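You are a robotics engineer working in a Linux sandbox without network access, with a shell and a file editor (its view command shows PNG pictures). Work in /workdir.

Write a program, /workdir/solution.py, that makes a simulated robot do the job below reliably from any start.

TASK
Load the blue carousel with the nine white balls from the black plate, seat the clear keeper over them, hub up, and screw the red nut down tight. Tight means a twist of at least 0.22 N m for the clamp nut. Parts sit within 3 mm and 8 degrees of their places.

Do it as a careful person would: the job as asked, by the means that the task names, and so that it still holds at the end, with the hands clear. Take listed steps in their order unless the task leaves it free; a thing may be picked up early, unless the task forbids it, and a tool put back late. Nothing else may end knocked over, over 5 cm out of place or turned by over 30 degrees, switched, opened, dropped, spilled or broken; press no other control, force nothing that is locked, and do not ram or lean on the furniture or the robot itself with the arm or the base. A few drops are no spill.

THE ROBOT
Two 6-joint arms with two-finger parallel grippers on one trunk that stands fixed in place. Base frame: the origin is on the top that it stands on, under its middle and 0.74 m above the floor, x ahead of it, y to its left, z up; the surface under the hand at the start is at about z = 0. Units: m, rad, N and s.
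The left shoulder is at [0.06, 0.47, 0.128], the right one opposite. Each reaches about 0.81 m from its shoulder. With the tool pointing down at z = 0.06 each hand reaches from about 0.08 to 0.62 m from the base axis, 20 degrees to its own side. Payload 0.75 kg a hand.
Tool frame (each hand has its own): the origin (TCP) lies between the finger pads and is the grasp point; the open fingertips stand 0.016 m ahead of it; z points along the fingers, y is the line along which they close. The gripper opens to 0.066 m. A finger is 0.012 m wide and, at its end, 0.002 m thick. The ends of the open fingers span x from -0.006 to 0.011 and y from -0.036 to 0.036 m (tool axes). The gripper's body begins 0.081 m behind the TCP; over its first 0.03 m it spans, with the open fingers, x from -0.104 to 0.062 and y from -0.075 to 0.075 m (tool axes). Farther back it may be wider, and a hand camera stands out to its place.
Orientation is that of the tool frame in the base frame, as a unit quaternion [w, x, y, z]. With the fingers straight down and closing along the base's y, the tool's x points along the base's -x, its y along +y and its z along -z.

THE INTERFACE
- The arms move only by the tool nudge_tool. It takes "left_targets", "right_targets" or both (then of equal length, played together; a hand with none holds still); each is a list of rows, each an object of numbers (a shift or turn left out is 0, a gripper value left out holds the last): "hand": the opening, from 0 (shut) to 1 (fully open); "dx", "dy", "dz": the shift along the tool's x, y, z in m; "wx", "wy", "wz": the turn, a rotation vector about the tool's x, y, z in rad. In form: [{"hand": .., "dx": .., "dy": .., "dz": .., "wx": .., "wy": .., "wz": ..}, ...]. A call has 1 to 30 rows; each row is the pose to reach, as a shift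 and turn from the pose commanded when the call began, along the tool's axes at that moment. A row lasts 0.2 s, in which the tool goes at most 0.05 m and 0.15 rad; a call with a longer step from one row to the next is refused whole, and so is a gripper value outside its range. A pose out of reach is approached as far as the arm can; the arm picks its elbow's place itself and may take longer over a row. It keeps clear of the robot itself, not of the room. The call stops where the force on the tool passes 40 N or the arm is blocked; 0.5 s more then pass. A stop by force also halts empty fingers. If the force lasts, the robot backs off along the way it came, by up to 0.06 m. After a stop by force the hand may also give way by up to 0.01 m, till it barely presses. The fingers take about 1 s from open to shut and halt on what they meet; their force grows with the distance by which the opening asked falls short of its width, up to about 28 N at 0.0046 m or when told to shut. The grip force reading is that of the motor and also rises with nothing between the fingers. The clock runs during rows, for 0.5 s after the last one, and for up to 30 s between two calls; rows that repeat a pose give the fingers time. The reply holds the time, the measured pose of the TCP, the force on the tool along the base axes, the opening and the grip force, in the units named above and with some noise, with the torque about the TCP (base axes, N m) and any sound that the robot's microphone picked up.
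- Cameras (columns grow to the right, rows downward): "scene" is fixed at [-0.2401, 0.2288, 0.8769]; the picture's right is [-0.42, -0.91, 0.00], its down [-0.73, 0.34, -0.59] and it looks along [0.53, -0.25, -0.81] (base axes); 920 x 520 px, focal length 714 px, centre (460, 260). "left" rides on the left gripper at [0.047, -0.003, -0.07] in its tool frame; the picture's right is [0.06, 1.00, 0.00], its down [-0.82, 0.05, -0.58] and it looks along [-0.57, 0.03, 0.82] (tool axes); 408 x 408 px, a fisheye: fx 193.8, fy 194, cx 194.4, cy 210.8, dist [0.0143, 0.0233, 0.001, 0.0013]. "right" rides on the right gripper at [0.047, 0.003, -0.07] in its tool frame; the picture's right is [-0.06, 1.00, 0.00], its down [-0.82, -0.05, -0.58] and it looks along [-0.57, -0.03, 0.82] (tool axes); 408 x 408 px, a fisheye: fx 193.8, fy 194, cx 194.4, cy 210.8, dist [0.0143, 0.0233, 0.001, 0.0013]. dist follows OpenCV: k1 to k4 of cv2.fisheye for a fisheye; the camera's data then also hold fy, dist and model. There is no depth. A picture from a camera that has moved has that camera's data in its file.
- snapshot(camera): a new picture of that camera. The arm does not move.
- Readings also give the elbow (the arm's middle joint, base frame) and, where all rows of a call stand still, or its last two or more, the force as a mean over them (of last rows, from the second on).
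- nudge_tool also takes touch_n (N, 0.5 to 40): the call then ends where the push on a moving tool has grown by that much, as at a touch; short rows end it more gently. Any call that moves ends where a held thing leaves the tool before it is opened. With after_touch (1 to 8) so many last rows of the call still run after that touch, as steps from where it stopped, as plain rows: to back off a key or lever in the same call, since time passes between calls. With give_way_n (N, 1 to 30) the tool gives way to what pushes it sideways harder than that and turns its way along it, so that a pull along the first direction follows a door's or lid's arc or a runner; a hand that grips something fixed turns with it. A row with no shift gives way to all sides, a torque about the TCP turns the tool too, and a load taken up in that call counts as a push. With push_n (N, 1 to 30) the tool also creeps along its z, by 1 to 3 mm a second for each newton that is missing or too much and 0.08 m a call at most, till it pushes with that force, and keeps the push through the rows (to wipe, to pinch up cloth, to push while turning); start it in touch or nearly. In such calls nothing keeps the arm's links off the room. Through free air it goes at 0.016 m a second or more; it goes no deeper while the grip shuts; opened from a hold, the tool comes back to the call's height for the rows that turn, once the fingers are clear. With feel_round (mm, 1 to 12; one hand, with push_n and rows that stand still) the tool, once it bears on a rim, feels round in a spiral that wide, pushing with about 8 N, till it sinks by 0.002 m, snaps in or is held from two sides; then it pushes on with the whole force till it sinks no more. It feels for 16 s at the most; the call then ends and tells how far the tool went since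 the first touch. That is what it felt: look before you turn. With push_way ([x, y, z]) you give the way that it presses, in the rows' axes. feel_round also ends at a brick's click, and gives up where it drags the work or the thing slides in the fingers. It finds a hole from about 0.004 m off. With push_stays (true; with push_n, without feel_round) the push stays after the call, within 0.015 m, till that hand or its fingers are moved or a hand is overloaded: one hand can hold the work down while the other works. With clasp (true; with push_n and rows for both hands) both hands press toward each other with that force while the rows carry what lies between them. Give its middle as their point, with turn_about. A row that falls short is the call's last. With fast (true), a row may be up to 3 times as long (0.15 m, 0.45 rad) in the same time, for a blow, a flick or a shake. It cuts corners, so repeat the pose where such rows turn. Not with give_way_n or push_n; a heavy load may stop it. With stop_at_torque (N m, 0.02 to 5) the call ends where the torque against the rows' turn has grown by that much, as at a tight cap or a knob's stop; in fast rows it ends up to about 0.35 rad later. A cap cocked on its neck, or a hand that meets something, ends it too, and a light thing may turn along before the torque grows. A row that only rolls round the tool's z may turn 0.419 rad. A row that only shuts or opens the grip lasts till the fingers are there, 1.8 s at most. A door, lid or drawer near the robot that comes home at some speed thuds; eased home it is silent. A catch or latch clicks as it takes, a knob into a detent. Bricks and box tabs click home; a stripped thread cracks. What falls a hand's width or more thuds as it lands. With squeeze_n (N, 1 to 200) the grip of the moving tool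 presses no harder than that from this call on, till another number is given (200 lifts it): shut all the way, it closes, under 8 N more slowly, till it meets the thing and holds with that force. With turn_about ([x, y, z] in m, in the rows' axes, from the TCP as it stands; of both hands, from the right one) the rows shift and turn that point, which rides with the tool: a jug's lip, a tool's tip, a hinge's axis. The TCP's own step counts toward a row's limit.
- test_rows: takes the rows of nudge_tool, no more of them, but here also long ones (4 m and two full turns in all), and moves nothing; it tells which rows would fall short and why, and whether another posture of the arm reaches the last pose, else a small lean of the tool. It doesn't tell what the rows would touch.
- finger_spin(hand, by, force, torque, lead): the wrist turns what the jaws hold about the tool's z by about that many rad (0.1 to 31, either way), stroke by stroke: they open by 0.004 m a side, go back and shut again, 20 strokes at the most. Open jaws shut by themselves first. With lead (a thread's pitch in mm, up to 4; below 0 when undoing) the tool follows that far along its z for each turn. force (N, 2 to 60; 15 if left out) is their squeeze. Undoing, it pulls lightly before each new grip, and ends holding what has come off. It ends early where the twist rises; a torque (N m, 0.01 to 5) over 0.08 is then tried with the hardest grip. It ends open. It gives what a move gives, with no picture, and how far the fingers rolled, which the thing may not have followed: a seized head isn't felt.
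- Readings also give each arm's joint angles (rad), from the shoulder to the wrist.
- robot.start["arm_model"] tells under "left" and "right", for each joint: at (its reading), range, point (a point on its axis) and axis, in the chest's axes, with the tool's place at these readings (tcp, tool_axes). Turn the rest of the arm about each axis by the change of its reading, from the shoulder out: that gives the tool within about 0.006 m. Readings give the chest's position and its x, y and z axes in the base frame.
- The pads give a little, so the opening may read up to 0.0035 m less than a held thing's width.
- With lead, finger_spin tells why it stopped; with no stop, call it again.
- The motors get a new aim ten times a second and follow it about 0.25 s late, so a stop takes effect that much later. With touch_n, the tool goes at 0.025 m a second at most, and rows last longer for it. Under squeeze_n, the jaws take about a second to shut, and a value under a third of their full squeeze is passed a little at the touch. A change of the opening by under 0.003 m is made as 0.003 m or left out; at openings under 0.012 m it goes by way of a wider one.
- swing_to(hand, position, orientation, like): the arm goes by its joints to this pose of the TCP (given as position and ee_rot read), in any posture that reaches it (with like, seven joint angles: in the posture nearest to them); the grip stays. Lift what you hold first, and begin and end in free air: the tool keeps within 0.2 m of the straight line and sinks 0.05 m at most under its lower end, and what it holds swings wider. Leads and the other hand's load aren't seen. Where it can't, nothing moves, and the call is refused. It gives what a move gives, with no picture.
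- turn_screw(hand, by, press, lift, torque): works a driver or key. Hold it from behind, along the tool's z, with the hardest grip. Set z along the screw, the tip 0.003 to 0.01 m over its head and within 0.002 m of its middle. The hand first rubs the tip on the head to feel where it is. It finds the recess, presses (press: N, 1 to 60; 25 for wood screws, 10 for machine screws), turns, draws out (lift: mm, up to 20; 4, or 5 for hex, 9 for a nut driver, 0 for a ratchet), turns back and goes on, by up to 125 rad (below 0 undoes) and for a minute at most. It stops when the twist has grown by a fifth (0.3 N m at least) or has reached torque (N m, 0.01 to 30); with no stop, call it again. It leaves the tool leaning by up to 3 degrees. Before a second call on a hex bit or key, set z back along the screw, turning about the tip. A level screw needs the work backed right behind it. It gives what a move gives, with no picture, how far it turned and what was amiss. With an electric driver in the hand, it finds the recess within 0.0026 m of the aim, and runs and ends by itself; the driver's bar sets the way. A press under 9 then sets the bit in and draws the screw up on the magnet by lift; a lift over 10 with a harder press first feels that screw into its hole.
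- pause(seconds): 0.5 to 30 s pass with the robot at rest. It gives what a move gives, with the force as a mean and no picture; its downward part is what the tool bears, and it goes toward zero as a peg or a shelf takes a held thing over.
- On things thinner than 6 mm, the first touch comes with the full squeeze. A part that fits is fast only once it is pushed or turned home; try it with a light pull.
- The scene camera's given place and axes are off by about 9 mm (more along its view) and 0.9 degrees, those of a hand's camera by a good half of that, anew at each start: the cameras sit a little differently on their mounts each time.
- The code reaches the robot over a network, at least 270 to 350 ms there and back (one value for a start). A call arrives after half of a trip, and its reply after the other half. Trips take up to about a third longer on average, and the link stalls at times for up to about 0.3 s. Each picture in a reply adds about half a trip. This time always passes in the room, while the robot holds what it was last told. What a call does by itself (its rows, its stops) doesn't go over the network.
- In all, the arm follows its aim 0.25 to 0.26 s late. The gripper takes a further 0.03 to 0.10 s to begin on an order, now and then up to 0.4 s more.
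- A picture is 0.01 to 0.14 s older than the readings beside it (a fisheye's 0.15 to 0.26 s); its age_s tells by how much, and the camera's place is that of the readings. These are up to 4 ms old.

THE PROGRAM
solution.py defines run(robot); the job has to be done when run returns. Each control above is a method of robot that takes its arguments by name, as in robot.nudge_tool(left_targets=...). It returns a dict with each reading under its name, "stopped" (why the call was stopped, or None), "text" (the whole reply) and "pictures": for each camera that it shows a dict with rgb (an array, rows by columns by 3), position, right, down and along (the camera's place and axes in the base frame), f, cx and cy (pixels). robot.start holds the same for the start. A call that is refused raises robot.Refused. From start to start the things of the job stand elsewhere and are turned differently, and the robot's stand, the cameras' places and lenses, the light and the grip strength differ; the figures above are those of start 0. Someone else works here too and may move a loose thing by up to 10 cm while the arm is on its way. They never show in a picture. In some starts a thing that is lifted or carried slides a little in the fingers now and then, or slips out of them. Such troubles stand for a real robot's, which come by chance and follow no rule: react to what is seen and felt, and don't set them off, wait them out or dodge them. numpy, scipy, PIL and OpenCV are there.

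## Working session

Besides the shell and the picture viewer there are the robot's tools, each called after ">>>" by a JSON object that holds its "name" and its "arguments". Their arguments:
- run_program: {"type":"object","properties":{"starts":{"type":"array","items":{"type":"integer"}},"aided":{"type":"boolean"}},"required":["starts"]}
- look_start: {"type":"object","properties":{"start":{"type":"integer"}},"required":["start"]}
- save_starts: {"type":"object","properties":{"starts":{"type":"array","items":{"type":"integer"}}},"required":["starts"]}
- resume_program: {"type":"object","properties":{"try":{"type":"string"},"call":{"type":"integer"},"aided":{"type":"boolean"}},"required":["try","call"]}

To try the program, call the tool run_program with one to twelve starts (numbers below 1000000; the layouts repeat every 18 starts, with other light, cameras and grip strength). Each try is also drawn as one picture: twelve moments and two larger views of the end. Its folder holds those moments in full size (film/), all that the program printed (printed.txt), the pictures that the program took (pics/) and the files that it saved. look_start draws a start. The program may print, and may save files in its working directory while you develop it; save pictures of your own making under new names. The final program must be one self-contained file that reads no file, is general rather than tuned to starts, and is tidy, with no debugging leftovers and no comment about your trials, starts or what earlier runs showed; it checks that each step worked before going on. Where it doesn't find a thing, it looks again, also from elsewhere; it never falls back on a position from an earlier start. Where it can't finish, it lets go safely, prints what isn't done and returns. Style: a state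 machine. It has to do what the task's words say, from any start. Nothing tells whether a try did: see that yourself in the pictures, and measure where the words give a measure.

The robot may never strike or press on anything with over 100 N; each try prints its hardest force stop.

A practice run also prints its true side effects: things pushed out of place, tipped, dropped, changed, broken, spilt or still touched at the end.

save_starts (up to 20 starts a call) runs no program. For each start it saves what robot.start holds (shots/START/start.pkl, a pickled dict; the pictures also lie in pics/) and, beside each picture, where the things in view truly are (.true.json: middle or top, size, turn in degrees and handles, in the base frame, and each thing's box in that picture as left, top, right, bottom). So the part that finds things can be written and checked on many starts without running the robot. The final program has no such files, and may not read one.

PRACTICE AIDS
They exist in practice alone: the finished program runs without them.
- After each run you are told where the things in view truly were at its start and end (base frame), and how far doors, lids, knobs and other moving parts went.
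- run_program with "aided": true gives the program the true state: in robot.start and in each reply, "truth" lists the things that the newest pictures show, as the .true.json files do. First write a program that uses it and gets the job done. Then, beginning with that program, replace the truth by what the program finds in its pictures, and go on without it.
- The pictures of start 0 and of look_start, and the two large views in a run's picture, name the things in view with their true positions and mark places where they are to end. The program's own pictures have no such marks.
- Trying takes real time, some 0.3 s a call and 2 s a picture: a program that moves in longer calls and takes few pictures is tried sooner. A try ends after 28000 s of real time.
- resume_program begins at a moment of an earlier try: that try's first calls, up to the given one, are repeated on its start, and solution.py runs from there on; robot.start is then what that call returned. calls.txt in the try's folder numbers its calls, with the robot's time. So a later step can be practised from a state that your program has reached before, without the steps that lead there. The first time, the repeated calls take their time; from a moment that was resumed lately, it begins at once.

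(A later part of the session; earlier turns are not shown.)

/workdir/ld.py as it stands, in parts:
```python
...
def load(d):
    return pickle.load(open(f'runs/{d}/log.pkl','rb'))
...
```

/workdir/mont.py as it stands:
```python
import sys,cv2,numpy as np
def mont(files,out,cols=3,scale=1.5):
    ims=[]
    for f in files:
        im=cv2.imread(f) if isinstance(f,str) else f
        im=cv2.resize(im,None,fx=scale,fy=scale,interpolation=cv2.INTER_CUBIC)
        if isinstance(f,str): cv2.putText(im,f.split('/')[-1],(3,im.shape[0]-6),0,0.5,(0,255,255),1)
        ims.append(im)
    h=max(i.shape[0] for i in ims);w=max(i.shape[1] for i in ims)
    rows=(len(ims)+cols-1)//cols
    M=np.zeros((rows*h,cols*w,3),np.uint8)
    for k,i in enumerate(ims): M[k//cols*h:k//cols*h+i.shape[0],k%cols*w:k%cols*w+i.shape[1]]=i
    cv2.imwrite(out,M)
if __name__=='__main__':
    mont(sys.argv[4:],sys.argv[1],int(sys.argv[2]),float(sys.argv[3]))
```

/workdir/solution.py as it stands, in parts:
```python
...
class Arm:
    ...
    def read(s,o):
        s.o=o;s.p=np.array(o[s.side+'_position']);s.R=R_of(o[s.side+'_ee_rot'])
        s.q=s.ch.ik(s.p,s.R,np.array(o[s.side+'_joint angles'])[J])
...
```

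View /workdir/pics/a.png

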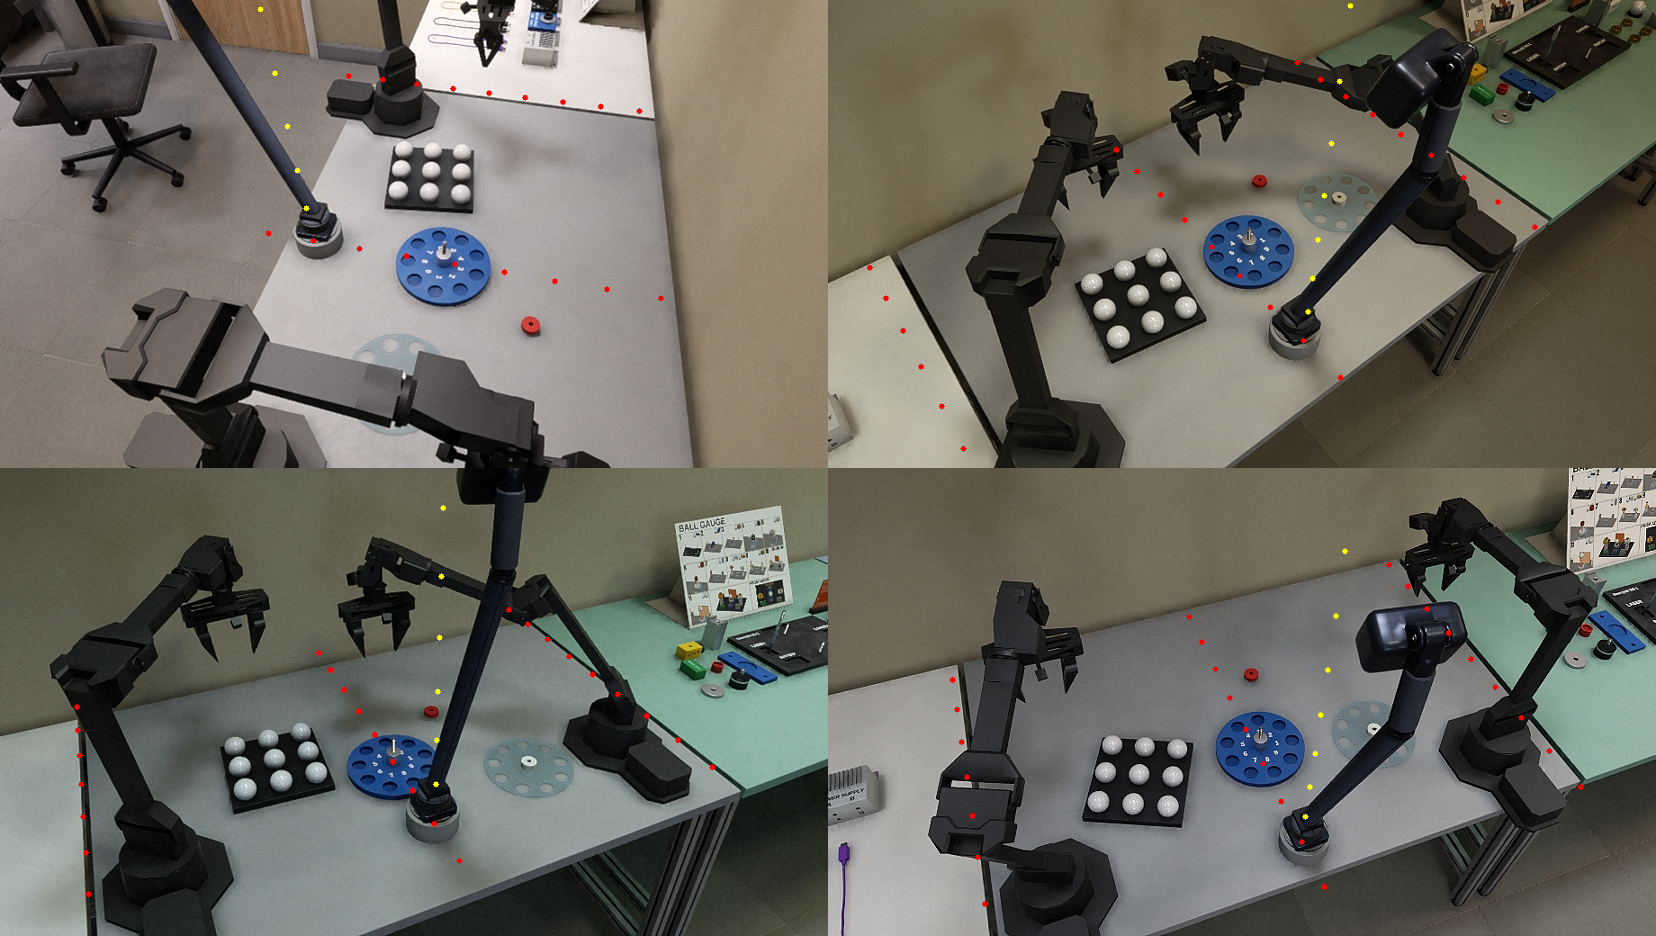

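```bash
mkdir -p /workdir/src; cd /workdir; df -h . | tail -1; cat > src/a_base.py <<'EOF'
"""Load the carousel with nine balls, seat the keeper over them and screw the nut tight.

Each arm first calibrates its joints and its hand camera on its own fingers and on the
carousel. From then on every part is located by fitting its outline to a fresh picture.
The job itself is the state machine in class Job.
"""
import cv2
import numpy as np
from scipy import ndimage
from scipy.optimize import least_squares
from scipy.spatial.transform import Rotation
import dev  #DEV

# Sizes of the parts in metres. A part's frame has its origin under its middle, z up.
BALL_R = 0.02135
SEAT_Z = 0.031                       # middle of a ball that sits in a pocket
CAROUSEL_R, DECK_Z, POCKET_R = 0.097, 0.016, 0.0152
BOSS_R, BOSS_Z, STUD_Z = 0.015, 0.0468, 0.082
KEEPER_R, SHEET_Z, HOLE_R = 0.093, 0.004, 0.015
HUB_R, HUB_Z, BORE_R = 0.016, 0.018, 0.0043
NUT_R, NUT_Z, COLLAR_Z = 0.017, 0.017, 0.005
SECTOR = 2 * np.pi / 9
RING = 0.072 * np.array([[np.cos(k * SECTOR), np.sin(k * SECTOR), 0.0] for k in range(9)])
TABLE = (-0.12, 0.70, -0.62, 0.62)   # x and y limits of the area that is searched
FULL_OPENING = 0.066
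UP = np.array([0.0, 0.0, 1.0])


# ---------------------------------------------------------------- geometry

def unit(v):
    return v / np.maximum(np.linalg.norm(v, axis=-1, keepdims=True), 1e-12)


def rotation(vector):
    return cv2.Rodrigues(np.asarray(vector, float))[0]


def rotation_vector(R):
    return Rotation.from_matrix(R).as_rotvec()


def nearest_rotation(M):
    u, _, vt = np.linalg.svd(M)
    return u @ vt


def wrap(angle, period=2 * np.pi):
    return (angle + period / 2) % period - period / 2


def flat_distance(a, b):
    return np.linalg.norm((np.asarray(a) - b)[..., :2], axis=-1)


class Pose:
    """A rigid placement; pose @ x maps another pose or an array of points."""

    def __init__(self, p, R=np.eye(3)):
        self.p, self.R = np.array(p, float), np.array(R, float)

    @classmethod
    def upright(cls, p, yaw=0.0, lean=(0.0, 0.0)):
        return cls(p, rotation([lean[0], lean[1], 0.0]) @ rotation(yaw * UP))

    def __matmul__(self, other):
        if isinstance(other, Pose):
            return Pose(self.R @ other.p + self.p, self.R @ other.R)
        return np.asarray(other) @ self.R.T + self.p

    def inverse(self):
        return Pose(-self.R.T @ self.p, self.R.T)

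    def shifted(self, shift):
        return Pose(self.p + shift, self.R)

    @property
    def lean(self):
        """The horizontal rotation vector that tips the vertical onto this pose's z."""
        axis = np.cross(UP, self.R[:, 2])
        return unit(axis)[:2] * np.arctan2(np.linalg.norm(axis), self.R[2, 2])

    @property
    def tilt(self):
        return float(np.linalg.norm(self.lean))

    @property
    def yaw(self):
        level = rotation(np.r_[-self.lean, 0.0]) @ self.R
        return float(np.arctan2(level[1, 0], level[0, 0]))


FLIP = Pose(np.zeros(3), np.diag([-1.0, 1.0, -1.0]))   # from an upright frame to the tool's


def tool_down(p, yaw=0.0, lean=(0.0, 0.0)):
    return Pose.upright(p, yaw, lean) @ FLIP
EOF
cat > src/b_view.py <<'EOF'


# ---------------------------------------------------------------- pictures

def camera_pose(picture):
    axes = np.array([picture["right"], picture["down"], picture["along"]], float).T
    return Pose(picture["position"], nearest_rotation(axes))


def sample(image, pixels):
    """Interpolate an image at an array of (column, row) places; zero outside it."""
    flat = np.nan_to_num(pixels, nan=-9.0).reshape(-1, 2).astype(np.float32)
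    padded = np.resize(flat, (len(flat) // 512 + 1, 512, 2))
    values = cv2.remap(image, padded[..., 0], padded[..., 1], cv2.INTER_LINEAR)
    values = values.reshape((-1,) + image.shape[2:])[:len(flat)]
    return values.reshape(pixels.shape[:-1] + image.shape[2:])


class View:
    """A picture with its lens, its camera's pose and a mask of the usable pixels."""

    def __init__(self, picture, pose=None, balance=np.ones(3)):
        self.image = (picture["rgb"] * balance).astype(np.float32)
        self.pose = pose or camera_pose(picture)
        self.focal = np.array([picture["f"], picture.get("fy", picture["f"])])
        self.centre = np.array([picture["cx"], picture["cy"]])
        self.distortion = picture.get("dist")
        self.usable = np.zeros(self.image.shape[:2], np.float32)
        self.usable[2:-2, 2:-2] = 1
        if self.distortion is not None:
            rows, columns = np.indices(self.usable.shape)
            off_axis = np.hypot(columns - self.centre[0], rows - self.centre[1])
            self.usable[off_axis > 1.16 * self.focal[0]] = 0

    def pixels(self, points):
        local = (points - self.pose.p) @ self.pose.R
        if self.distortion is None:
            return local[..., :2] / np.maximum(local[..., 2:], 1e-3) * self.focal + self.centre
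        radius = np.hypot(local[..., 0], local[..., 1]) + 1e-12
        angle = np.arctan2(radius, local[..., 2])
        bent = angle * np.polyval(np.r_[self.distortion[::-1], 1.0], angle ** 2)
        return local[..., :2] * (bent / radius)[..., None] * self.focal + self.centre

    def sees(self, pixels):
        return sample(self.usable, pixels) > 0.99

    def hide(self, polygon):
        """Mask the pixels that a polygon in space covers."""
        steps = np.linspace(0, 1, 12, endpoint=False)[:, None, None]
        dense = polygon + steps * (np.roll(polygon, -1, 0) - polygon)
        corners = self.pixels(dense.transpose(1, 0, 2).reshape(-1, 3)).round().astype(np.int32)
        cv2.fillPoly(self.usable, [corners], 0)
        cv2.polylines(self.usable, [corners], True, 0, 4)

    def excess(self, channel, other):
        """How much one colour channel exceeds another, from -1 to 1."""
        a, b = self.image[..., channel], self.image[..., other]
        return (a - b) / (a + b + 25)

    def from_above(self, image, height, step):
        """A level grid over the table, an image's values on it, and where those are valid."""
        x, y = np.meshgrid(np.arange(*TABLE[:2], step), np.arange(*TABLE[2:], step), indexing="ij")
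        grid = np.stack([x, y, np.full_like(x, height)], -1)
        pixels = self.pixels(grid)
        steep = flat_distance(grid, self.pose.p) < 2.2 * (self.pose.p[2] - height)
        return grid, sample(image, pixels), self.sees(pixels) & steep

    def edges(self, pixels, normals, reach, change):
        """The strongest edge across each pixel: its offset along the normal and its strength.

        A row of change is the way in which the colour changes along the normal, or zero.
        """
        offsets = np.arange(-reach - 1, reach + 1.01, 0.5)
        lines = pixels[:, None] + offsets[None, :, None] * normals[:, None]
        sideways = normals[:, None, ::-1] * [-1, 1]
        profile = sum(sample(self.image, lines + k * sideways) for k in (-1, 0, 1)) / 3
        slope = profile[:, 2:] - profile[:, :-2]
        size = np.linalg.norm(slope, axis=2)
        signed = np.einsum("nsc,nc->ns", slope, change)
        strength = np.where(change.any(1)[:, None], np.clip(2 * signed, 0, size), size)
        clear = self.sees(lines)
        strength *= clear[:, 2:] & clear[:, :-2]
        offsets = offsets[1:-1]
        best = np.argmax((strength * (1 - 0.4 * (offsets / reach) ** 2))[:, 1:-1], 1) + 1
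        before, peak, after = (strength[np.arange(len(best)), best + k] for k in (-1, 0, 1))
        between = 0.5 * (before - after) / np.minimum(before - 2 * peak + after, -1e-6)
        is_peak = (peak >= before) & (peak >= after)
        return offsets[best] + 0.5 * np.clip(between, -1, 1), peak * is_peak


def colour_balance(picture):
    """Channel gains that make the grey table top neutral in this camera's pictures."""
    view = View(picture)
    _, colours, valid = view.from_above(view.image, 0.0, 0.01)
    colours = colours[valid]
    pale = colours[colours.min(1) > 0.72 * colours.max(1)]
    if len(pale) < 50:
        return np.ones(3)
    grey = np.median(pale[pale.sum(1) >= np.percentile(pale.sum(1), 40)], 0)
    return grey.mean() / np.maximum(grey, 1)


# ---------------------------------------------------------------- outlines and their fit
# An outline has one row per point: place, outward direction, tangent, colour change outward.

ANY = np.zeros(3)
DARKER = -unit(np.ones(3))
LESS_BLUE = unit(np.array([1.0, 0.3, -0.6]))
LESS_TEAL = unit(np.array([1.0, -0.35, -0.35]))
LESS_RED = unit(np.array([-0.7, 0.5, 0.5]))


def circle(centre, radius, count, change=ANY, axis=UP):
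    first = unit(np.cross(axis, [0.6, 0.8, 0.0] if abs(axis[2]) > 0.5 else UP))
    angles = np.arange(count)[:, None] * 2 * np.pi / count
    outward = np.cos(angles) * first + np.sin(angles) * np.cross(axis, first)
    return np.hstack([centre + radius * outward, outward, np.cross(axis, outward),
                      np.tile(change, (count, 1))])


def wall(eye, centre, radius, low, high, count, change=ANY, hole=False):
    """The silhouette of an upright cylinder or bore: its lower edge where its wall shows."""
    rows = circle(centre + high * UP, radius, count, change)
    facing = np.sum(rows[:, 3:6] * (eye - rows[:, :3]), 1) > 0
    rows[facing != hole, 2] += low - high
    return rows


def sphere(eye, centre, count, change=ANY):
    distance = max(np.linalg.norm(eye - centre), 1.5 * BALL_R)
    axis = unit(eye - centre)
    radius = BALL_R * np.sqrt(1 - (BALL_R / distance) ** 2)
    return circle(centre + axis * BALL_R ** 2 / distance, radius, count, change, axis)


def unhidden(rows, eye, blockers):
    """The rows that are not behind any of the blocking spheres (centre, radius)."""
    for centre, radius in blockers:
        sight = rows[:, :3] - eye
        length = np.linalg.norm(sight, axis=1)
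        along = sight @ (centre - eye) / length
        miss = np.sum((centre - eye) ** 2) - along ** 2
        rows = rows[(miss > radius ** 2) | (along > length - 0.002)]
    return rows


def edge_evidence(view, pose, outline, reach):
    """For the visible outline points: place, pixel, normal, offset and strength of the edge."""
    rows = outline(pose.inverse() @ view.pose.p)
    rows = rows[view.sees(view.pixels(pose @ rows[:, :3]))]
    points = pose @ rows[:, :3]
    pixels = view.pixels(points)
    normals = unit(view.pixels(points + 1e-4 * rows[:, 6:9] @ pose.R.T) - pixels)[:, ::-1] * [1, -1]
    outward = view.pixels(points + 1e-4 * rows[:, 3:6] @ pose.R.T) - pixels
    normals *= np.where(np.sum(normals * outward, 1) < 0, -1, 1)[:, None]
    if not len(rows):
        return points, pixels, normals, np.zeros(0), np.zeros(0)
    return (points, pixels, normals) + view.edges(pixels, normals, reach, rows[:, 9:])


def support(view, pose, outline, within=0.9):
    """The share of the visible outline that lies on edges, and the number of such points."""
    *_, offsets, strengths = edge_evidence(view, pose, outline, 3.5)
    hits = int(np.sum((np.abs(offsets) < within) & (strengths > 4)))
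    return hits / max(len(offsets), 1), hits


def fit(view, pose, outline, reaches, spread, expected=None):
    """Move a pose until its outline lies on the picture's edges.

    spread tells how far the pose may plausibly be from the expected one: turns about the
    base's axes, then shifts along them.
    """
    expected = expected or pose
    stiffness = 1 / np.asarray(spread, float) ** 2
    for reach in reaches:
        points, pixels, normals, offsets, strengths = edge_evidence(view, pose, outline, reach)
        if np.sum(strengths > 3) < 6:
            break
        pull = np.stack([np.sum((view.pixels(points + 1e-5 * axis) - pixels) * normals, 1)
                         for axis in np.eye(3)], 1) / 1e-5
        slope = np.hstack([np.cross(points - pose.p, pull), pull])
        drift = np.r_[rotation_vector(pose.R @ expected.R.T), pose.p - expected.p]
        trust = np.clip((strengths - 3) / 12, 0, 1)
        step = np.zeros(6)
        for scale in np.geomspace(reach, max(0.35, reach / 7), 5):
            weights = trust / (1 + ((slope @ step - offsets) / scale) ** 2)
            step = np.linalg.solve(slope.T @ (slope * weights[:, None]) + np.diag(stiffness),
                                   slope.T @ (weights * offsets) - stiffness * drift)
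        pose = Pose(pose.p + step[3:], rotation(step[:3]) @ pose.R)
    return pose


def peaks(score, floor, separation, count):
    """Index pairs of the highest local maxima of a score map."""
    found = np.argwhere((score >= ndimage.maximum_filter(score, separation)) & (score > floor))
    return [tuple(at) for at in found[np.argsort(-score[tuple(found.T)])][:count]]


def disc_candidates(view, image, height, inner, outer, floor, step, ignore=None):
    """Places where an image is higher on one level ring (least, most radius) than on another."""
    grid, values, valid = view.from_above(image, height, step)
    if ignore is not None:
        valid &= sample(ignore.astype(np.float32), view.pixels(grid)) < 0.5
    span = np.arange(-int(outer[1] / step), int(outer[1] / step) + 1) * step
    radii = np.hypot(*np.meshgrid(span, span))
    score = 0
    for (least, most), sign in ((inner, 1), (outer, -1)):
        kernel = ((radii >= least) & (radii <= most)).astype(np.float32)
        total, seen = (cv2.filter2D(layer.astype(np.float32), -1, kernel / kernel.sum(),
                                    borderType=cv2.BORDER_CONSTANT)
                       for layer in (values * valid, valid))
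        score = score + np.where(seen > 0.2, sign * total / (seen + 0.1), -1)
    return [grid[at] - height * UP for at in peaks(score, floor, int(inner[1] / step), 4)]
EOF
cat > src/c_parts.py <<'EOF'


# ---------------------------------------------------------------- the parts

def carousel_rim(eye):
    return wall(eye, np.zeros(3), CAROUSEL_R, 0.0, DECK_Z, 120, LESS_BLUE)


def carousel_outline(filled, blockers=(), covered=False):
    """The carousel with balls in the filled pockets; covered leaves out the boss."""
    balls = [seat + SEAT_Z * UP for seat in RING[filled]]
    blockers = list(blockers) + [(ball, 1.06 * BALL_R) for ball in balls]
    blockers.append((0.036 * UP, 1.2 * BOSS_R))

    def outline(eye):
        rows = [carousel_rim(eye)] + [sphere(eye, ball, 32, DARKER) for ball in balls]
        rows += [circle(seat + DECK_Z * UP, POCKET_R, 24) for seat in RING[~filled]]
        if not covered:
            rows.append(circle(BOSS_Z * UP, BOSS_R, 32))
        return unhidden(np.vstack(rows), eye, blockers)
    return outline


def keeper_rim(eye):
    return wall(eye, np.zeros(3), KEEPER_R, 0.0, SHEET_Z, 120, LESS_TEAL)


def keeper_holes(eye):
    return np.vstack([wall(eye, seat, HOLE_R, 0.0, SHEET_Z, 24, -LESS_TEAL, hole=True)
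                      for seat in RING])


def keeper_hub(eye):
    return np.vstack([circle(HUB_Z * UP, HUB_R, 48), circle(HUB_Z * UP, BORE_R, 16)])


def keeper_outline(eye):
    sheet = np.vstack([keeper_rim(eye), keeper_holes(eye)])
    return np.vstack([unhidden(sheet, eye, [(0.01 * UP, 1.2 * HUB_R)]), keeper_hub(eye)])


def nut_outline(eye):
    return np.vstack([wall(eye, np.zeros(3), NUT_R, COLLAR_Z, NUT_Z, 64, LESS_RED),
                      circle(NUT_Z * UP, BORE_R, 20)])


def ball_outline(eye):
    return sphere(eye, np.zeros(3), 48)


def standing(tilt, height):
    """The spread for fit of a thing that stands level, anywhere on the table."""
    return [tilt, tilt, 1.0, 0.1, 0.1, height]


def whiteness(view, centres):
    """For balls at these places: the share of white on them, and the share that is in view."""
    shares = []
    for centre in centres:
        rim = sphere(view.pose.p, centre, 16)[:, :3]
        pixels = view.pixels(np.vstack([centre + k * (rim - centre) for k in (0.3, 0.55, 0.8)]))
        seen = view.sees(pixels)
        colours = sample(view.image, pixels)[seen]
        white = (colours.min(1) > 60) & (colours[:, 2] < 1.3 * colours[:, 0]) \
            & (colours[:, 0] < 1.6 * colours[:, 2])
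        shares.append((np.sum(white) / max(len(white), 1), np.mean(seen)))
    return np.array(shares).T


def best_turn(pose, merit):
    """The pose, turned about its own z within one sector, for which merit is highest."""
    turns = np.linspace(-SECTOR / 2, SECTOR / 2, 20, endpoint=False)
    return max((pose @ Pose.upright(np.zeros(3), turn) for turn in turns), key=merit)


def pocket_states(view, pose, known):
    """Which pockets hold a ball; pockets that are out of sight keep their known state."""
    white, seen = whiteness(view, pose @ (RING + SEAT_Z * UP))
    return np.where(seen > 0.4, white > 0.8, known)


def find_carousel(view, spread, near=None, filled=np.zeros(9, bool), blockers=(), covered=False):
    """The carousel's pose and which pockets hold a ball, or None. The numbering of near is kept."""
    def outline_at(pose, states):
        local = [(pose.inverse() @ centre, radius) for centre, radius in blockers]
        return carousel_outline(states, local, covered)

    def refine(pose, reaches):
        level = Pose.upright(pose.p * [1, 1, 0], pose.yaw)
        for reach in reaches:
            states = pocket_states(view, pose, filled)
            pose = fit(view, pose, outline_at(pose, states), [reach], spread, level)
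        share, hits = support(view, pose, outline_at(pose, states))
        dev.show(view, pose, outline_at(pose, states), f"carousel {share:.2f} {hits}")  #DEV
        return (share if hits > 60 else 0), pose, states

    def pockets_match(pose):
        return support(view, pose, outline_at(pose, pocket_states(view, pose, filled)), 2.0)[0]

    results = [refine(near, (6, 4, 3, 2, 1.5))] if near else []
    if not results or results[0][0] < 0.6:
        blue = np.clip(view.excess(2, 0), 0, 0.25)
        for place in disc_candidates(view, blue, DECK_Z, (0.0, 0.092), (0.102, 0.12), 0.05, 0.004)[:2]:
            pose = Pose.upright(place, near.yaw if near else 0.0)
            pose = fit(view, pose, carousel_rim, (14, 9, 6, 3), np.minimum(spread, [0.05] * 2 + [1] * 4))
            results.append(refine(best_turn(pose, pockets_match), (6, 4, 3, 2, 1.5)))
    share, pose, states = max(results, key=lambda result: result[0], default=(0, None, None))
    return (pose, states) if share > 0.5 else None


def find_keeper(view, spread, near=None):
    """The pose of the keeper where it lies on the table, or None."""
    def refine(pose):
        level = Pose.upright(pose.p * [1, 1, 0], pose.yaw)
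        pose = fit(view, pose, keeper_outline, (6, 4, 3, 2, 1.5), spread, level)
        share, hits = support(view, pose, keeper_outline, 1.2)
        dev.show(view, pose, keeper_outline, f"keeper {share:.2f} {hits}")  #DEV
        return (share if hits > 60 else 0), pose

    results = [refine(near)] if near else []
    if not results or results[0][0] < 0.6:
        teal = np.clip(view.excess(1, 0), -0.02, 0.08)
        other = (view.excess(2, 1) > 0.09) | (view.image.max(2) < 45)
        for place in disc_candidates(view, teal, SHEET_Z, (0.02, 0.09), (0.097, 0.115), 0.008, 0.004, other):
            pose = fit(view, Pose(place), keeper_rim, (12, 8, 5, 3), spread)
            results.append(refine(best_turn(pose, lambda at: support(view, at, keeper_holes, 2.0)[0])))
    share, pose = max(results, key=lambda result: result[0], default=(0, None))
    return pose if share > 0.5 else None


def redness(view):
    return np.clip(np.minimum(view.excess(0, 1), view.excess(0, 2)), 0, 0.25)


def find_nut(view, spread, height=0.0):
    """The pose of the nut where it stands at about this height, or None."""
    for place in disc_candidates(view, redness(view), height + NUT_Z - 0.003,
                                 (0.0, 0.017), (0.024, 0.034), 0.08, 0.002):
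        pose = fit(view, Pose(place + height * UP), nut_outline, (8, 5, 3, 2, 1.5), spread)
        share, hits = support(view, pose, nut_outline, 1.2)
        dev.show(view, pose, nut_outline, f"nut {share:.2f} {hits}")  #DEV
        if share > 0.5 and hits > 20:
            return pose
    return None


def fit_ball(view, centre, spread):
    """The middle of the white ball that is near this place, or None."""
    size = view.focal[0] * BALL_R / np.linalg.norm(centre - view.pose.p)
    reaches = np.maximum([0.3 * size, 0.18 * size, 0.1 * size, 0, 0], 1.5)
    pose = fit(view, Pose(centre), ball_outline, reaches, [1e-3] * 3 + list(spread))
    share, hits = support(view, pose, ball_outline)
    white, seen = whiteness(view, [pose.p])[:, 0]
    dev.show(view, pose, ball_outline, f"ball {share:.2f} {hits} {white:.2f} {pose.p[2]:.4f}")  #DEV
    return pose.p if share > 0.6 and hits >= 20 and white > 0.85 else None


def find_balls(view, slack):
    """The middles of the balls in view; slack is the doubt about their height."""
    white = cv2.GaussianBlur(view.image.min(2), (0, 0), 0.8)
    grid, level, valid = view.from_above(white, SEAT_Z - 0.004, 0.003)
    valid &= level > 70
    centres = grid[valid]
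    sight = unit(centres - view.pose.p)
    first = unit(np.cross(sight, [0.6, 0.8, 0.0]))
    pixels = view.pixels(centres)
    across, along = (view.pixels(centres + BALL_R * way) - pixels for way in (first, np.cross(sight, first)))
    angles = np.arange(16)[:, None, None] * np.pi / 8
    spokes = np.cos(angles) * across + np.sin(angles) * along
    inside, outside = sample(white, pixels + 0.75 * spokes), sample(white, pixels + 1.25 * spokes)
    contrast = np.clip((inside - outside) / (inside + outside + 20), -0.2, 0.2)
    score = np.zeros(valid.shape)
    score[valid] = np.mean(contrast * view.sees(pixels + 1.25 * spokes), 0)
    balls = []
    for at in peaks(ndimage.uniform_filter(score, 2), 0.03, 9, 30):
        ball = fit_ball(view, grid[at], (0.05, 0.05, 0.03))
        plausible = ball is not None and BALL_R - slack < ball[2] < DECK_Z + BALL_R + slack
        if plausible and all(flat_distance(ball, other) > BALL_R for other in balls):
            balls.append(ball)
    return balls


# ---------------------------------------------------------------- the fingers, in the tool's frame

FINGER_EDGES = 1e-3 * np.array([[[-23.8, 6.2, -45.0], [-2.8, 0.3, 12.7]],     # inner
                                [[0.7, 0.0, 15.75], [5.6, 0.0, 15.75]],       # tip
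                                [[8.7, 3.1, 12.9], [15.2, 17.8, -20.0]]])     # outer
FINGER_SHADE = 1e-3 * np.array([[-33, 7, -68], [-1.7, 0, 16], [8.1, 0, 16], [8.1, 2, 16],
                                [19, 26, -38], [28, 30, -46], [28, 70, -52], [28, 200, -70],
                                [-60, 200, -95], [-60, 7, -95]])


def finger_outline(opening):
    rows = []
    for side in ([1, 1, 1], [1, -1, 1]):
        for (start, end), count, outward in zip(FINGER_EDGES, (24, 5, 20),
                                                ([0, -1, 0], [0, -1, 0], [1, 0, 0])):
            places = np.linspace(start, end, count) + [0, opening / 2, 0]
            rest = np.r_[np.multiply(outward, side), unit(end - start) * side, -DARKER]
            rows.append(np.hstack([places * side, np.tile(rest, (count, 1))]))
    rows = np.vstack(rows)
    return lambda eye: rows


def find_mount(picture, nominal, opening):
    """The hand camera's pose in the tool's frame, from the fingers in its picture, or None."""
    view, outline = View(picture, nominal), finger_outline(opening)
    rows = outline(None)
    shifts = 0.003 * (np.indices((11, 11, 11)).reshape(3, -1).T - 5)
    grey = np.log(cv2.GaussianBlur(view.image.mean(2), (0, 0), 1.5) + 20)
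    beside, within = (sample(grey, view.pixels(rows[:, :3] + k * rows[:, 3:6] + shifts[:, None]))
                      for k in (0.0015, -0.0015))
    start = Pose(shifts[np.argmax(np.sum(np.clip(beside - within, 0, 1), 1))])
    fingers = fit(view, start, outline, (8, 5, 3, 2, 1.5), [0.008] * 3 + [0.05] * 3)
    share = support(view, fingers, outline)[0]
    dev.show(view, fingers, outline, f"fingers {share:.2f}")  #DEV
    return fingers.inverse() @ nominal if share > 0.75 else None
EOF
cat > dev_src.py <<'EOF'
class dev:
    import pickle as _pk, os as _os
    lines=[];data=[];shown=[];last=None;views=0;keep=True
    @classmethod
    def log(c,*a):
        with np.printoptions(precision=4,suppress=True,linewidth=200):
            s=' '.join(f'{x:.4f}' if isinstance(x,float) else str(x) for x in a)
        c.lines.append(s)
    @classmethod
    def note(c,**k): c.data.append(k)
    @classmethod
    def show(c,view,pose,outline,text):
        rows=outline(pose.inverse()@view.pose.p);px=view.pixels(pose@rows[:,:3])
        if not hasattr(view,'marks'): view.marks=[]
        view.marks.append((px[view.sees(px)].astype(np.float32),text))
    @classmethod
    def view(c,view,picture,name,**k):
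        if not hasattr(view,'marks'): view.marks=[]
        view.number=c.views;c.views+=1
        pic=dict(picture);pic['rgb']=cv2.imencode('.png',pic['rgb'])[1]
        c.data.append(dict(kind='view',n=view.number,name=name,pic=pic,pose=(view.pose.p,view.pose.R),marks=view.marks,usable=cv2.imencode('.png',view.usable.astype(np.uint8))[1],**k))
        c.log('   view',view.number,name)
    @classmethod
    def save(c):
        open('log.txt','w').write('\n'.join(c.lines)+'\n');c._pk.dump(c.data,open('log.pkl','wb'))
EOF
cat > build.py <<'EOF'
import sys,glob,re
def build(extra=None,final=False,out='solution.py',parts=None):
    files=sorted(glob.glob('src/*.py')) if parts is None else [f for f in sorted(glob.glob('src/*.py')) if f[4] in parts]
    s=''.join(open(f).read() for f in files)
    if final: s=''.join(l for l in s.splitlines(True) if not l.rstrip().endswith('#DEV'))
    else: s=s.replace('import dev  #DEV\n',open('dev_src.py').read())
    if extra: s+='\n\n'+open(extra).read()
    open(out,'w').write(s);compile(s,out,'exec')
if __name__=='__main__':
    a=sys.argv[1:]
    if a==['final']: build(final=True)
    else: build(a[0] if a else None); build(out='lib.py')
EOF
cat > tools.py <<'EOF'
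import pickle,cv2,numpy as np,glob,json
from mont import mont
np.set_printoptions(precision=4,suppress=True,linewidth=200)
def overlay(rgb,marks,s=2,usable=None,only=None):
    im=cv2.resize(np.ascontiguousarray(rgb[:,:,::-1]).astype(np.uint8),None,fx=s,fy=s,interpolation=cv2.INTER_CUBIC)
    if usable is not None:
        cs=cv2.findContours(cv2.resize((usable>0.5).astype(np.uint8),im.shape[1::-1]),cv2.RETR_LIST,cv2.CHAIN_APPROX_NONE)[0];cv2.drawContours(im,cs,-1,(255,0,255),1)
    cols=[(0,255,255),(0,255,0),(255,255,0),(0,128,255),(255,0,255)]
    k=0
    for px,t in marks:
        if only and not t.startswith(only): continue
        for u in px: cv2.circle(im,tuple(((u+.5)*s).astype(int).tolist()),1,cols[k%5],-1)
        if k<14: cv2.putText(im,t,(3,im.shape[0]-24-14*k),0,0.45,cols[k%5],1)
        k+=1
    return im
def data(run): return pickle.load(open(f'runs/{run}/log.pkl','rb'))
def views(run): return {d['n']:d for d in data(run) if d.get('kind')=='view'}
def pic(d):
    p=dict(d['pic']);p['rgb']=cv2.imdecode(p['rgb'],1);return p
def mkview(d):
    import lib
    v=lib.View(pic(d),lib.Pose(*d['pose']),d.get('balance',np.ones(3)));v.usable=cv2.imdecode(d['usable'],0).astype(np.float32);v.marks=[];return v
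def sheet(run,ns,s=1.5,cols=3,marks=True,out='pics/a.png'):
    V=views(run);ims=[]
    for n in ns:
        d=V[n];rgb=pic(d)['rgb'];sc=s if rgb.shape[1]<500 else s*408/920
        im=overlay(rgb,d['marks'] if marks else [],sc);cv2.putText(im,f"{n} {d['name']}",(3,im.shape[0]-6),0,0.5,(255,255,255),1);ims.append(im)
    mont(ims,out,cols,1)
if __name__=='__main__':
    import sys
    sheet(sys.argv[1],[int(x) for x in sys.argv[4:]],float(sys.argv[2]),int(sys.argv[3]))
EOF
python3 -c "
import build;build.build(out='lib.py')"
cat > t1.py <<'EOF'
from tools import *; from lib import *; import time,sys
ims=[]
for i in range(18):
    s=pickle.load(open(f'shots/{i}/start.pkl','rb'));T={t['name']:np.array(t['centre']) for t in json.load(open(f'shots/{i}/pics/000_scene.true.json'))['things']}
    for cam in ('scene','left','right'):
        p=s['pictures'][cam];t0=time.time();b=colour_balance(p);v=View(p,None,b);sp=standing(0.03,0.015) if cam=='scene' else standing(0.08,0.02);m=''
        if cam!='scene':
            q=s[cam+'_ee_rot'];tool=Pose(s[cam+'_position'],Rotation.from_quat(q,scalar_first=True).as_matrix());nom=tool.inverse()@camera_pose(p)
            mt=find_mount(p,nom,s[cam+'_gripper_width']);m='nomount' if mt is None else ((mt.p-nom.p)*1000).round(1)
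            if mt: v.pose=tool@mt
            for sd in (1,-1): v.hide((v.pose@(mt or nom).inverse())@((FINGER_SHADE+[0,0.033,0])*[1,sd,1]))
        c=find_carousel(v,sp);k=find_keeper(v,sp);n=find_nut(v,sp);B=find_balls(v,0.04)
        f=lambda x,name:'   -   ' if x is None else f'{flat_distance(x.p,T[name])*1000:7.1f}'
        print(i,cam,b.round(2),f(c and c[0],'scan carousel'),f(k,'ball keeper'),f(n,'clamp nut'),len(B),m,round(time.time()-t0,1))
        if i in (1,4,14): ims.append(overlay(v.image.clip(0,255),v.marks,1.5 if cam!='scene' else 0.8,v.usable))
mont(ims,'pics/a.png',3,0.85)
EOF
python3 t1.py
```

```text
/dev/vda        252G  2.5G   79G   3% /
0 scene [0.97 0.98 1.05]    17.9    16.7    22.3 6  1.1
0 left [0.97 0.99 1.04]    21.5    -       31.4 9 [ 0.1 -5.5 -0.7] 0.9
0 right [0.97 0.98 1.05]    26.8   313.3    18.9 7 [ 2.7  2.6 -1.4] 1.4
1 scene [0.98 1.01 1.01]    15.4    -       12.1 7  1.0
1 left [1.   1.01 1.  ]    16.0    -        6.8 9 [-2.3 -0.1  6.9] 0.7
1 right [0.98 1.01 1.01]    -        1.0    14.1 0 [ 0.8 -5.4 -3.7] 0.5
2 scene [0.95 0.99 1.06]    29.5    26.1    42.9 9  1.1
2 left [0.97 0.99 1.04]     8.4    -       33.0 6 [ 4.6  3.6 -1.1] 1.1
2 right [0.98 0.99 1.04]    11.2    13.6     9.3 0 [ 8.4  5.7 -9.1] 0.7
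3 scene [0.94 1.02 1.04]    17.5    18.6     9.7 6  0.8
3 left [1.03 1.   0.97]    -       -       -    6 [-9.   6.7  9.7] 0.7
3 right [1.02 1.   0.98]    14.4    16.4    17.5 8 [ 3.2  0.2 -7.3] 0.8
4 scene [0.93 0.99 1.09]     8.6    10.4    24.9 4  0.7
4 left [0.96 0.98 1.06]    22.0    -       27.0 4 [ 0.9 -1.5  3.4] 0.7
4 right [0.93 0.99 1.09]    -        9.2    -    0 [-1.7 -0.6  2.2] 0.4
5 scene [0.94 0.99 1.08]     2.8     3.8    13.1 8  0.8
5 left [0.97 0.99 1.03]     7.1     0.7    19.2 9 [ 3.2  0.7 -7.8] 1.0
5 right [0.95 0.99 1.06]    16.1    16.1    16.8 8 [ 6.   2.8 -6.6] 0.8
6 scene [1.01 0.99 1.  ]    12.9    13.8     8.7 9  0.8
6 left [0.99 0.99 1.02]    -       -       -    1 [-6.8 -0.7  1.9] 0.6
6 right [0.98 0.99 1.02]    -       -       54.8 0 [ 2.4 -1.8  4.9] 0.3
7 scene [0.96 1.   1.05]     9.5     8.2     9.4 7  1.0
7 left [1.   0.99 1.01]    34.3    -       42.2 8 [-3.4 -2.2  8.8] 0.5
7 right [0.95 1.   1.05]    -       -       17.9 0 [-3.3 -1.5  8.3] 0.3
8 scene [0.94 0.99 1.09]    14.8    14.8    35.4 4  0.6
8 left [0.95 0.98 1.07]    28.5    -       19.7 7 [-1.   0.2  0.3] 0.6
8 right [0.96 0.97 1.08]     8.3    22.6    18.3 9 [-1.9 -1.9 11.7] 1.0
9 scene [1. 1. 1.]     9.8    13.5     9.2 6  0.9
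9 left [1.   1.01 0.99]    21.6    -       24.9 8 [0.5 1.3 4.5] 0.8
9 right [0.98 1.   1.02]    -       -       -    0 [ 5.8 -3.2  2.3] 0.3
10 scene [0.98 0.99 1.03]     5.4     4.7     6.2 9  0.7
10 left [0.94 1.   1.06]    -       -       -    1 [ 3.2  1.7 -0.8] 0.4
10 right [0.95 1.01 1.04]    12.1    19.9    11.2 3 [ 1.   1.9 -5.9] 0.7
11 scene [0.93 1.01 1.07]    10.3    11.8    16.7 9  1.2
11 left [0.97 1.   1.03]    15.5    -       34.1 8 [ 2.  -4.1 -4.9] 0.6
11 right [0.96 0.99 1.05]    -       17.0    49.4 0 [-1.8 -0.4  1.7] 0.8
12 scene [0.95 1.01 1.04]    16.1    13.0    26.1 5  0.8
12 left [0.93 1.01 1.07]    26.2    -       38.2 9 [ 7.  -1.2 -0.3] 0.6
12 right [0.95 1.01 1.05]    -        9.1     9.4 0 [ 2.5  2.7 -3.2] 0.4
13 scene [0.94 0.98 1.09]    22.2    19.0    28.2 6  0.7
13 left [0.93 0.98 1.1 ]    40.3    -       -    6 [ 0.2 -3.9 -3.3] 0.7
13 right [0.99 0.96 1.05]     7.4     5.8    14.9 6 [ 1.9  1.7 -8.8] 0.9
14 scene [1.05 0.97 0.98]     7.3     4.4    16.7 5  1.1
14 left [0.98 0.98 1.03]    38.8    -       42.4 9 [-3.1 -0.7 -0.2] 0.7
14 right [0.97 0.98 1.05]    10.3     5.4    11.1 8 [ 1.9 -3.8  5.3] 0.7
15 scene [1.02 1.   0.98]     8.2    11.9    15.7 5  1.1
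15 left [1.03 1.   0.98]    24.5    -       48.6 9 [-2.5  5.7  0.1] 0.9
15 right [1.01 1.   1.  ]    -       -       28.2 0 [-8.2 -6.9  6.6] 0.5
16 scene [0.99 1.   1.01]    18.5    13.7    21.3 5  0.9
16 left [0.99 1.01 1.  ]    42.2    -       45.0 9 [ 0.9  1.5 -7. ] 0.6
16 right [1.   1.   1.01]    -       -       -    0 [-1.1 -8.6 -4.4] 0.7
17 scene [0.97 0.98 1.05]    13.3    12.2    30.2 4  0.8
17 left [0.94 0.99 1.07]    25.3    -       38.7 9 [ 5.7  4.3 -8.9] 0.8
17 right [0.97 0.98 1.05]     8.8    13.3     2.6 2 [ 1.3 -0.6  1.9] 0.8
```

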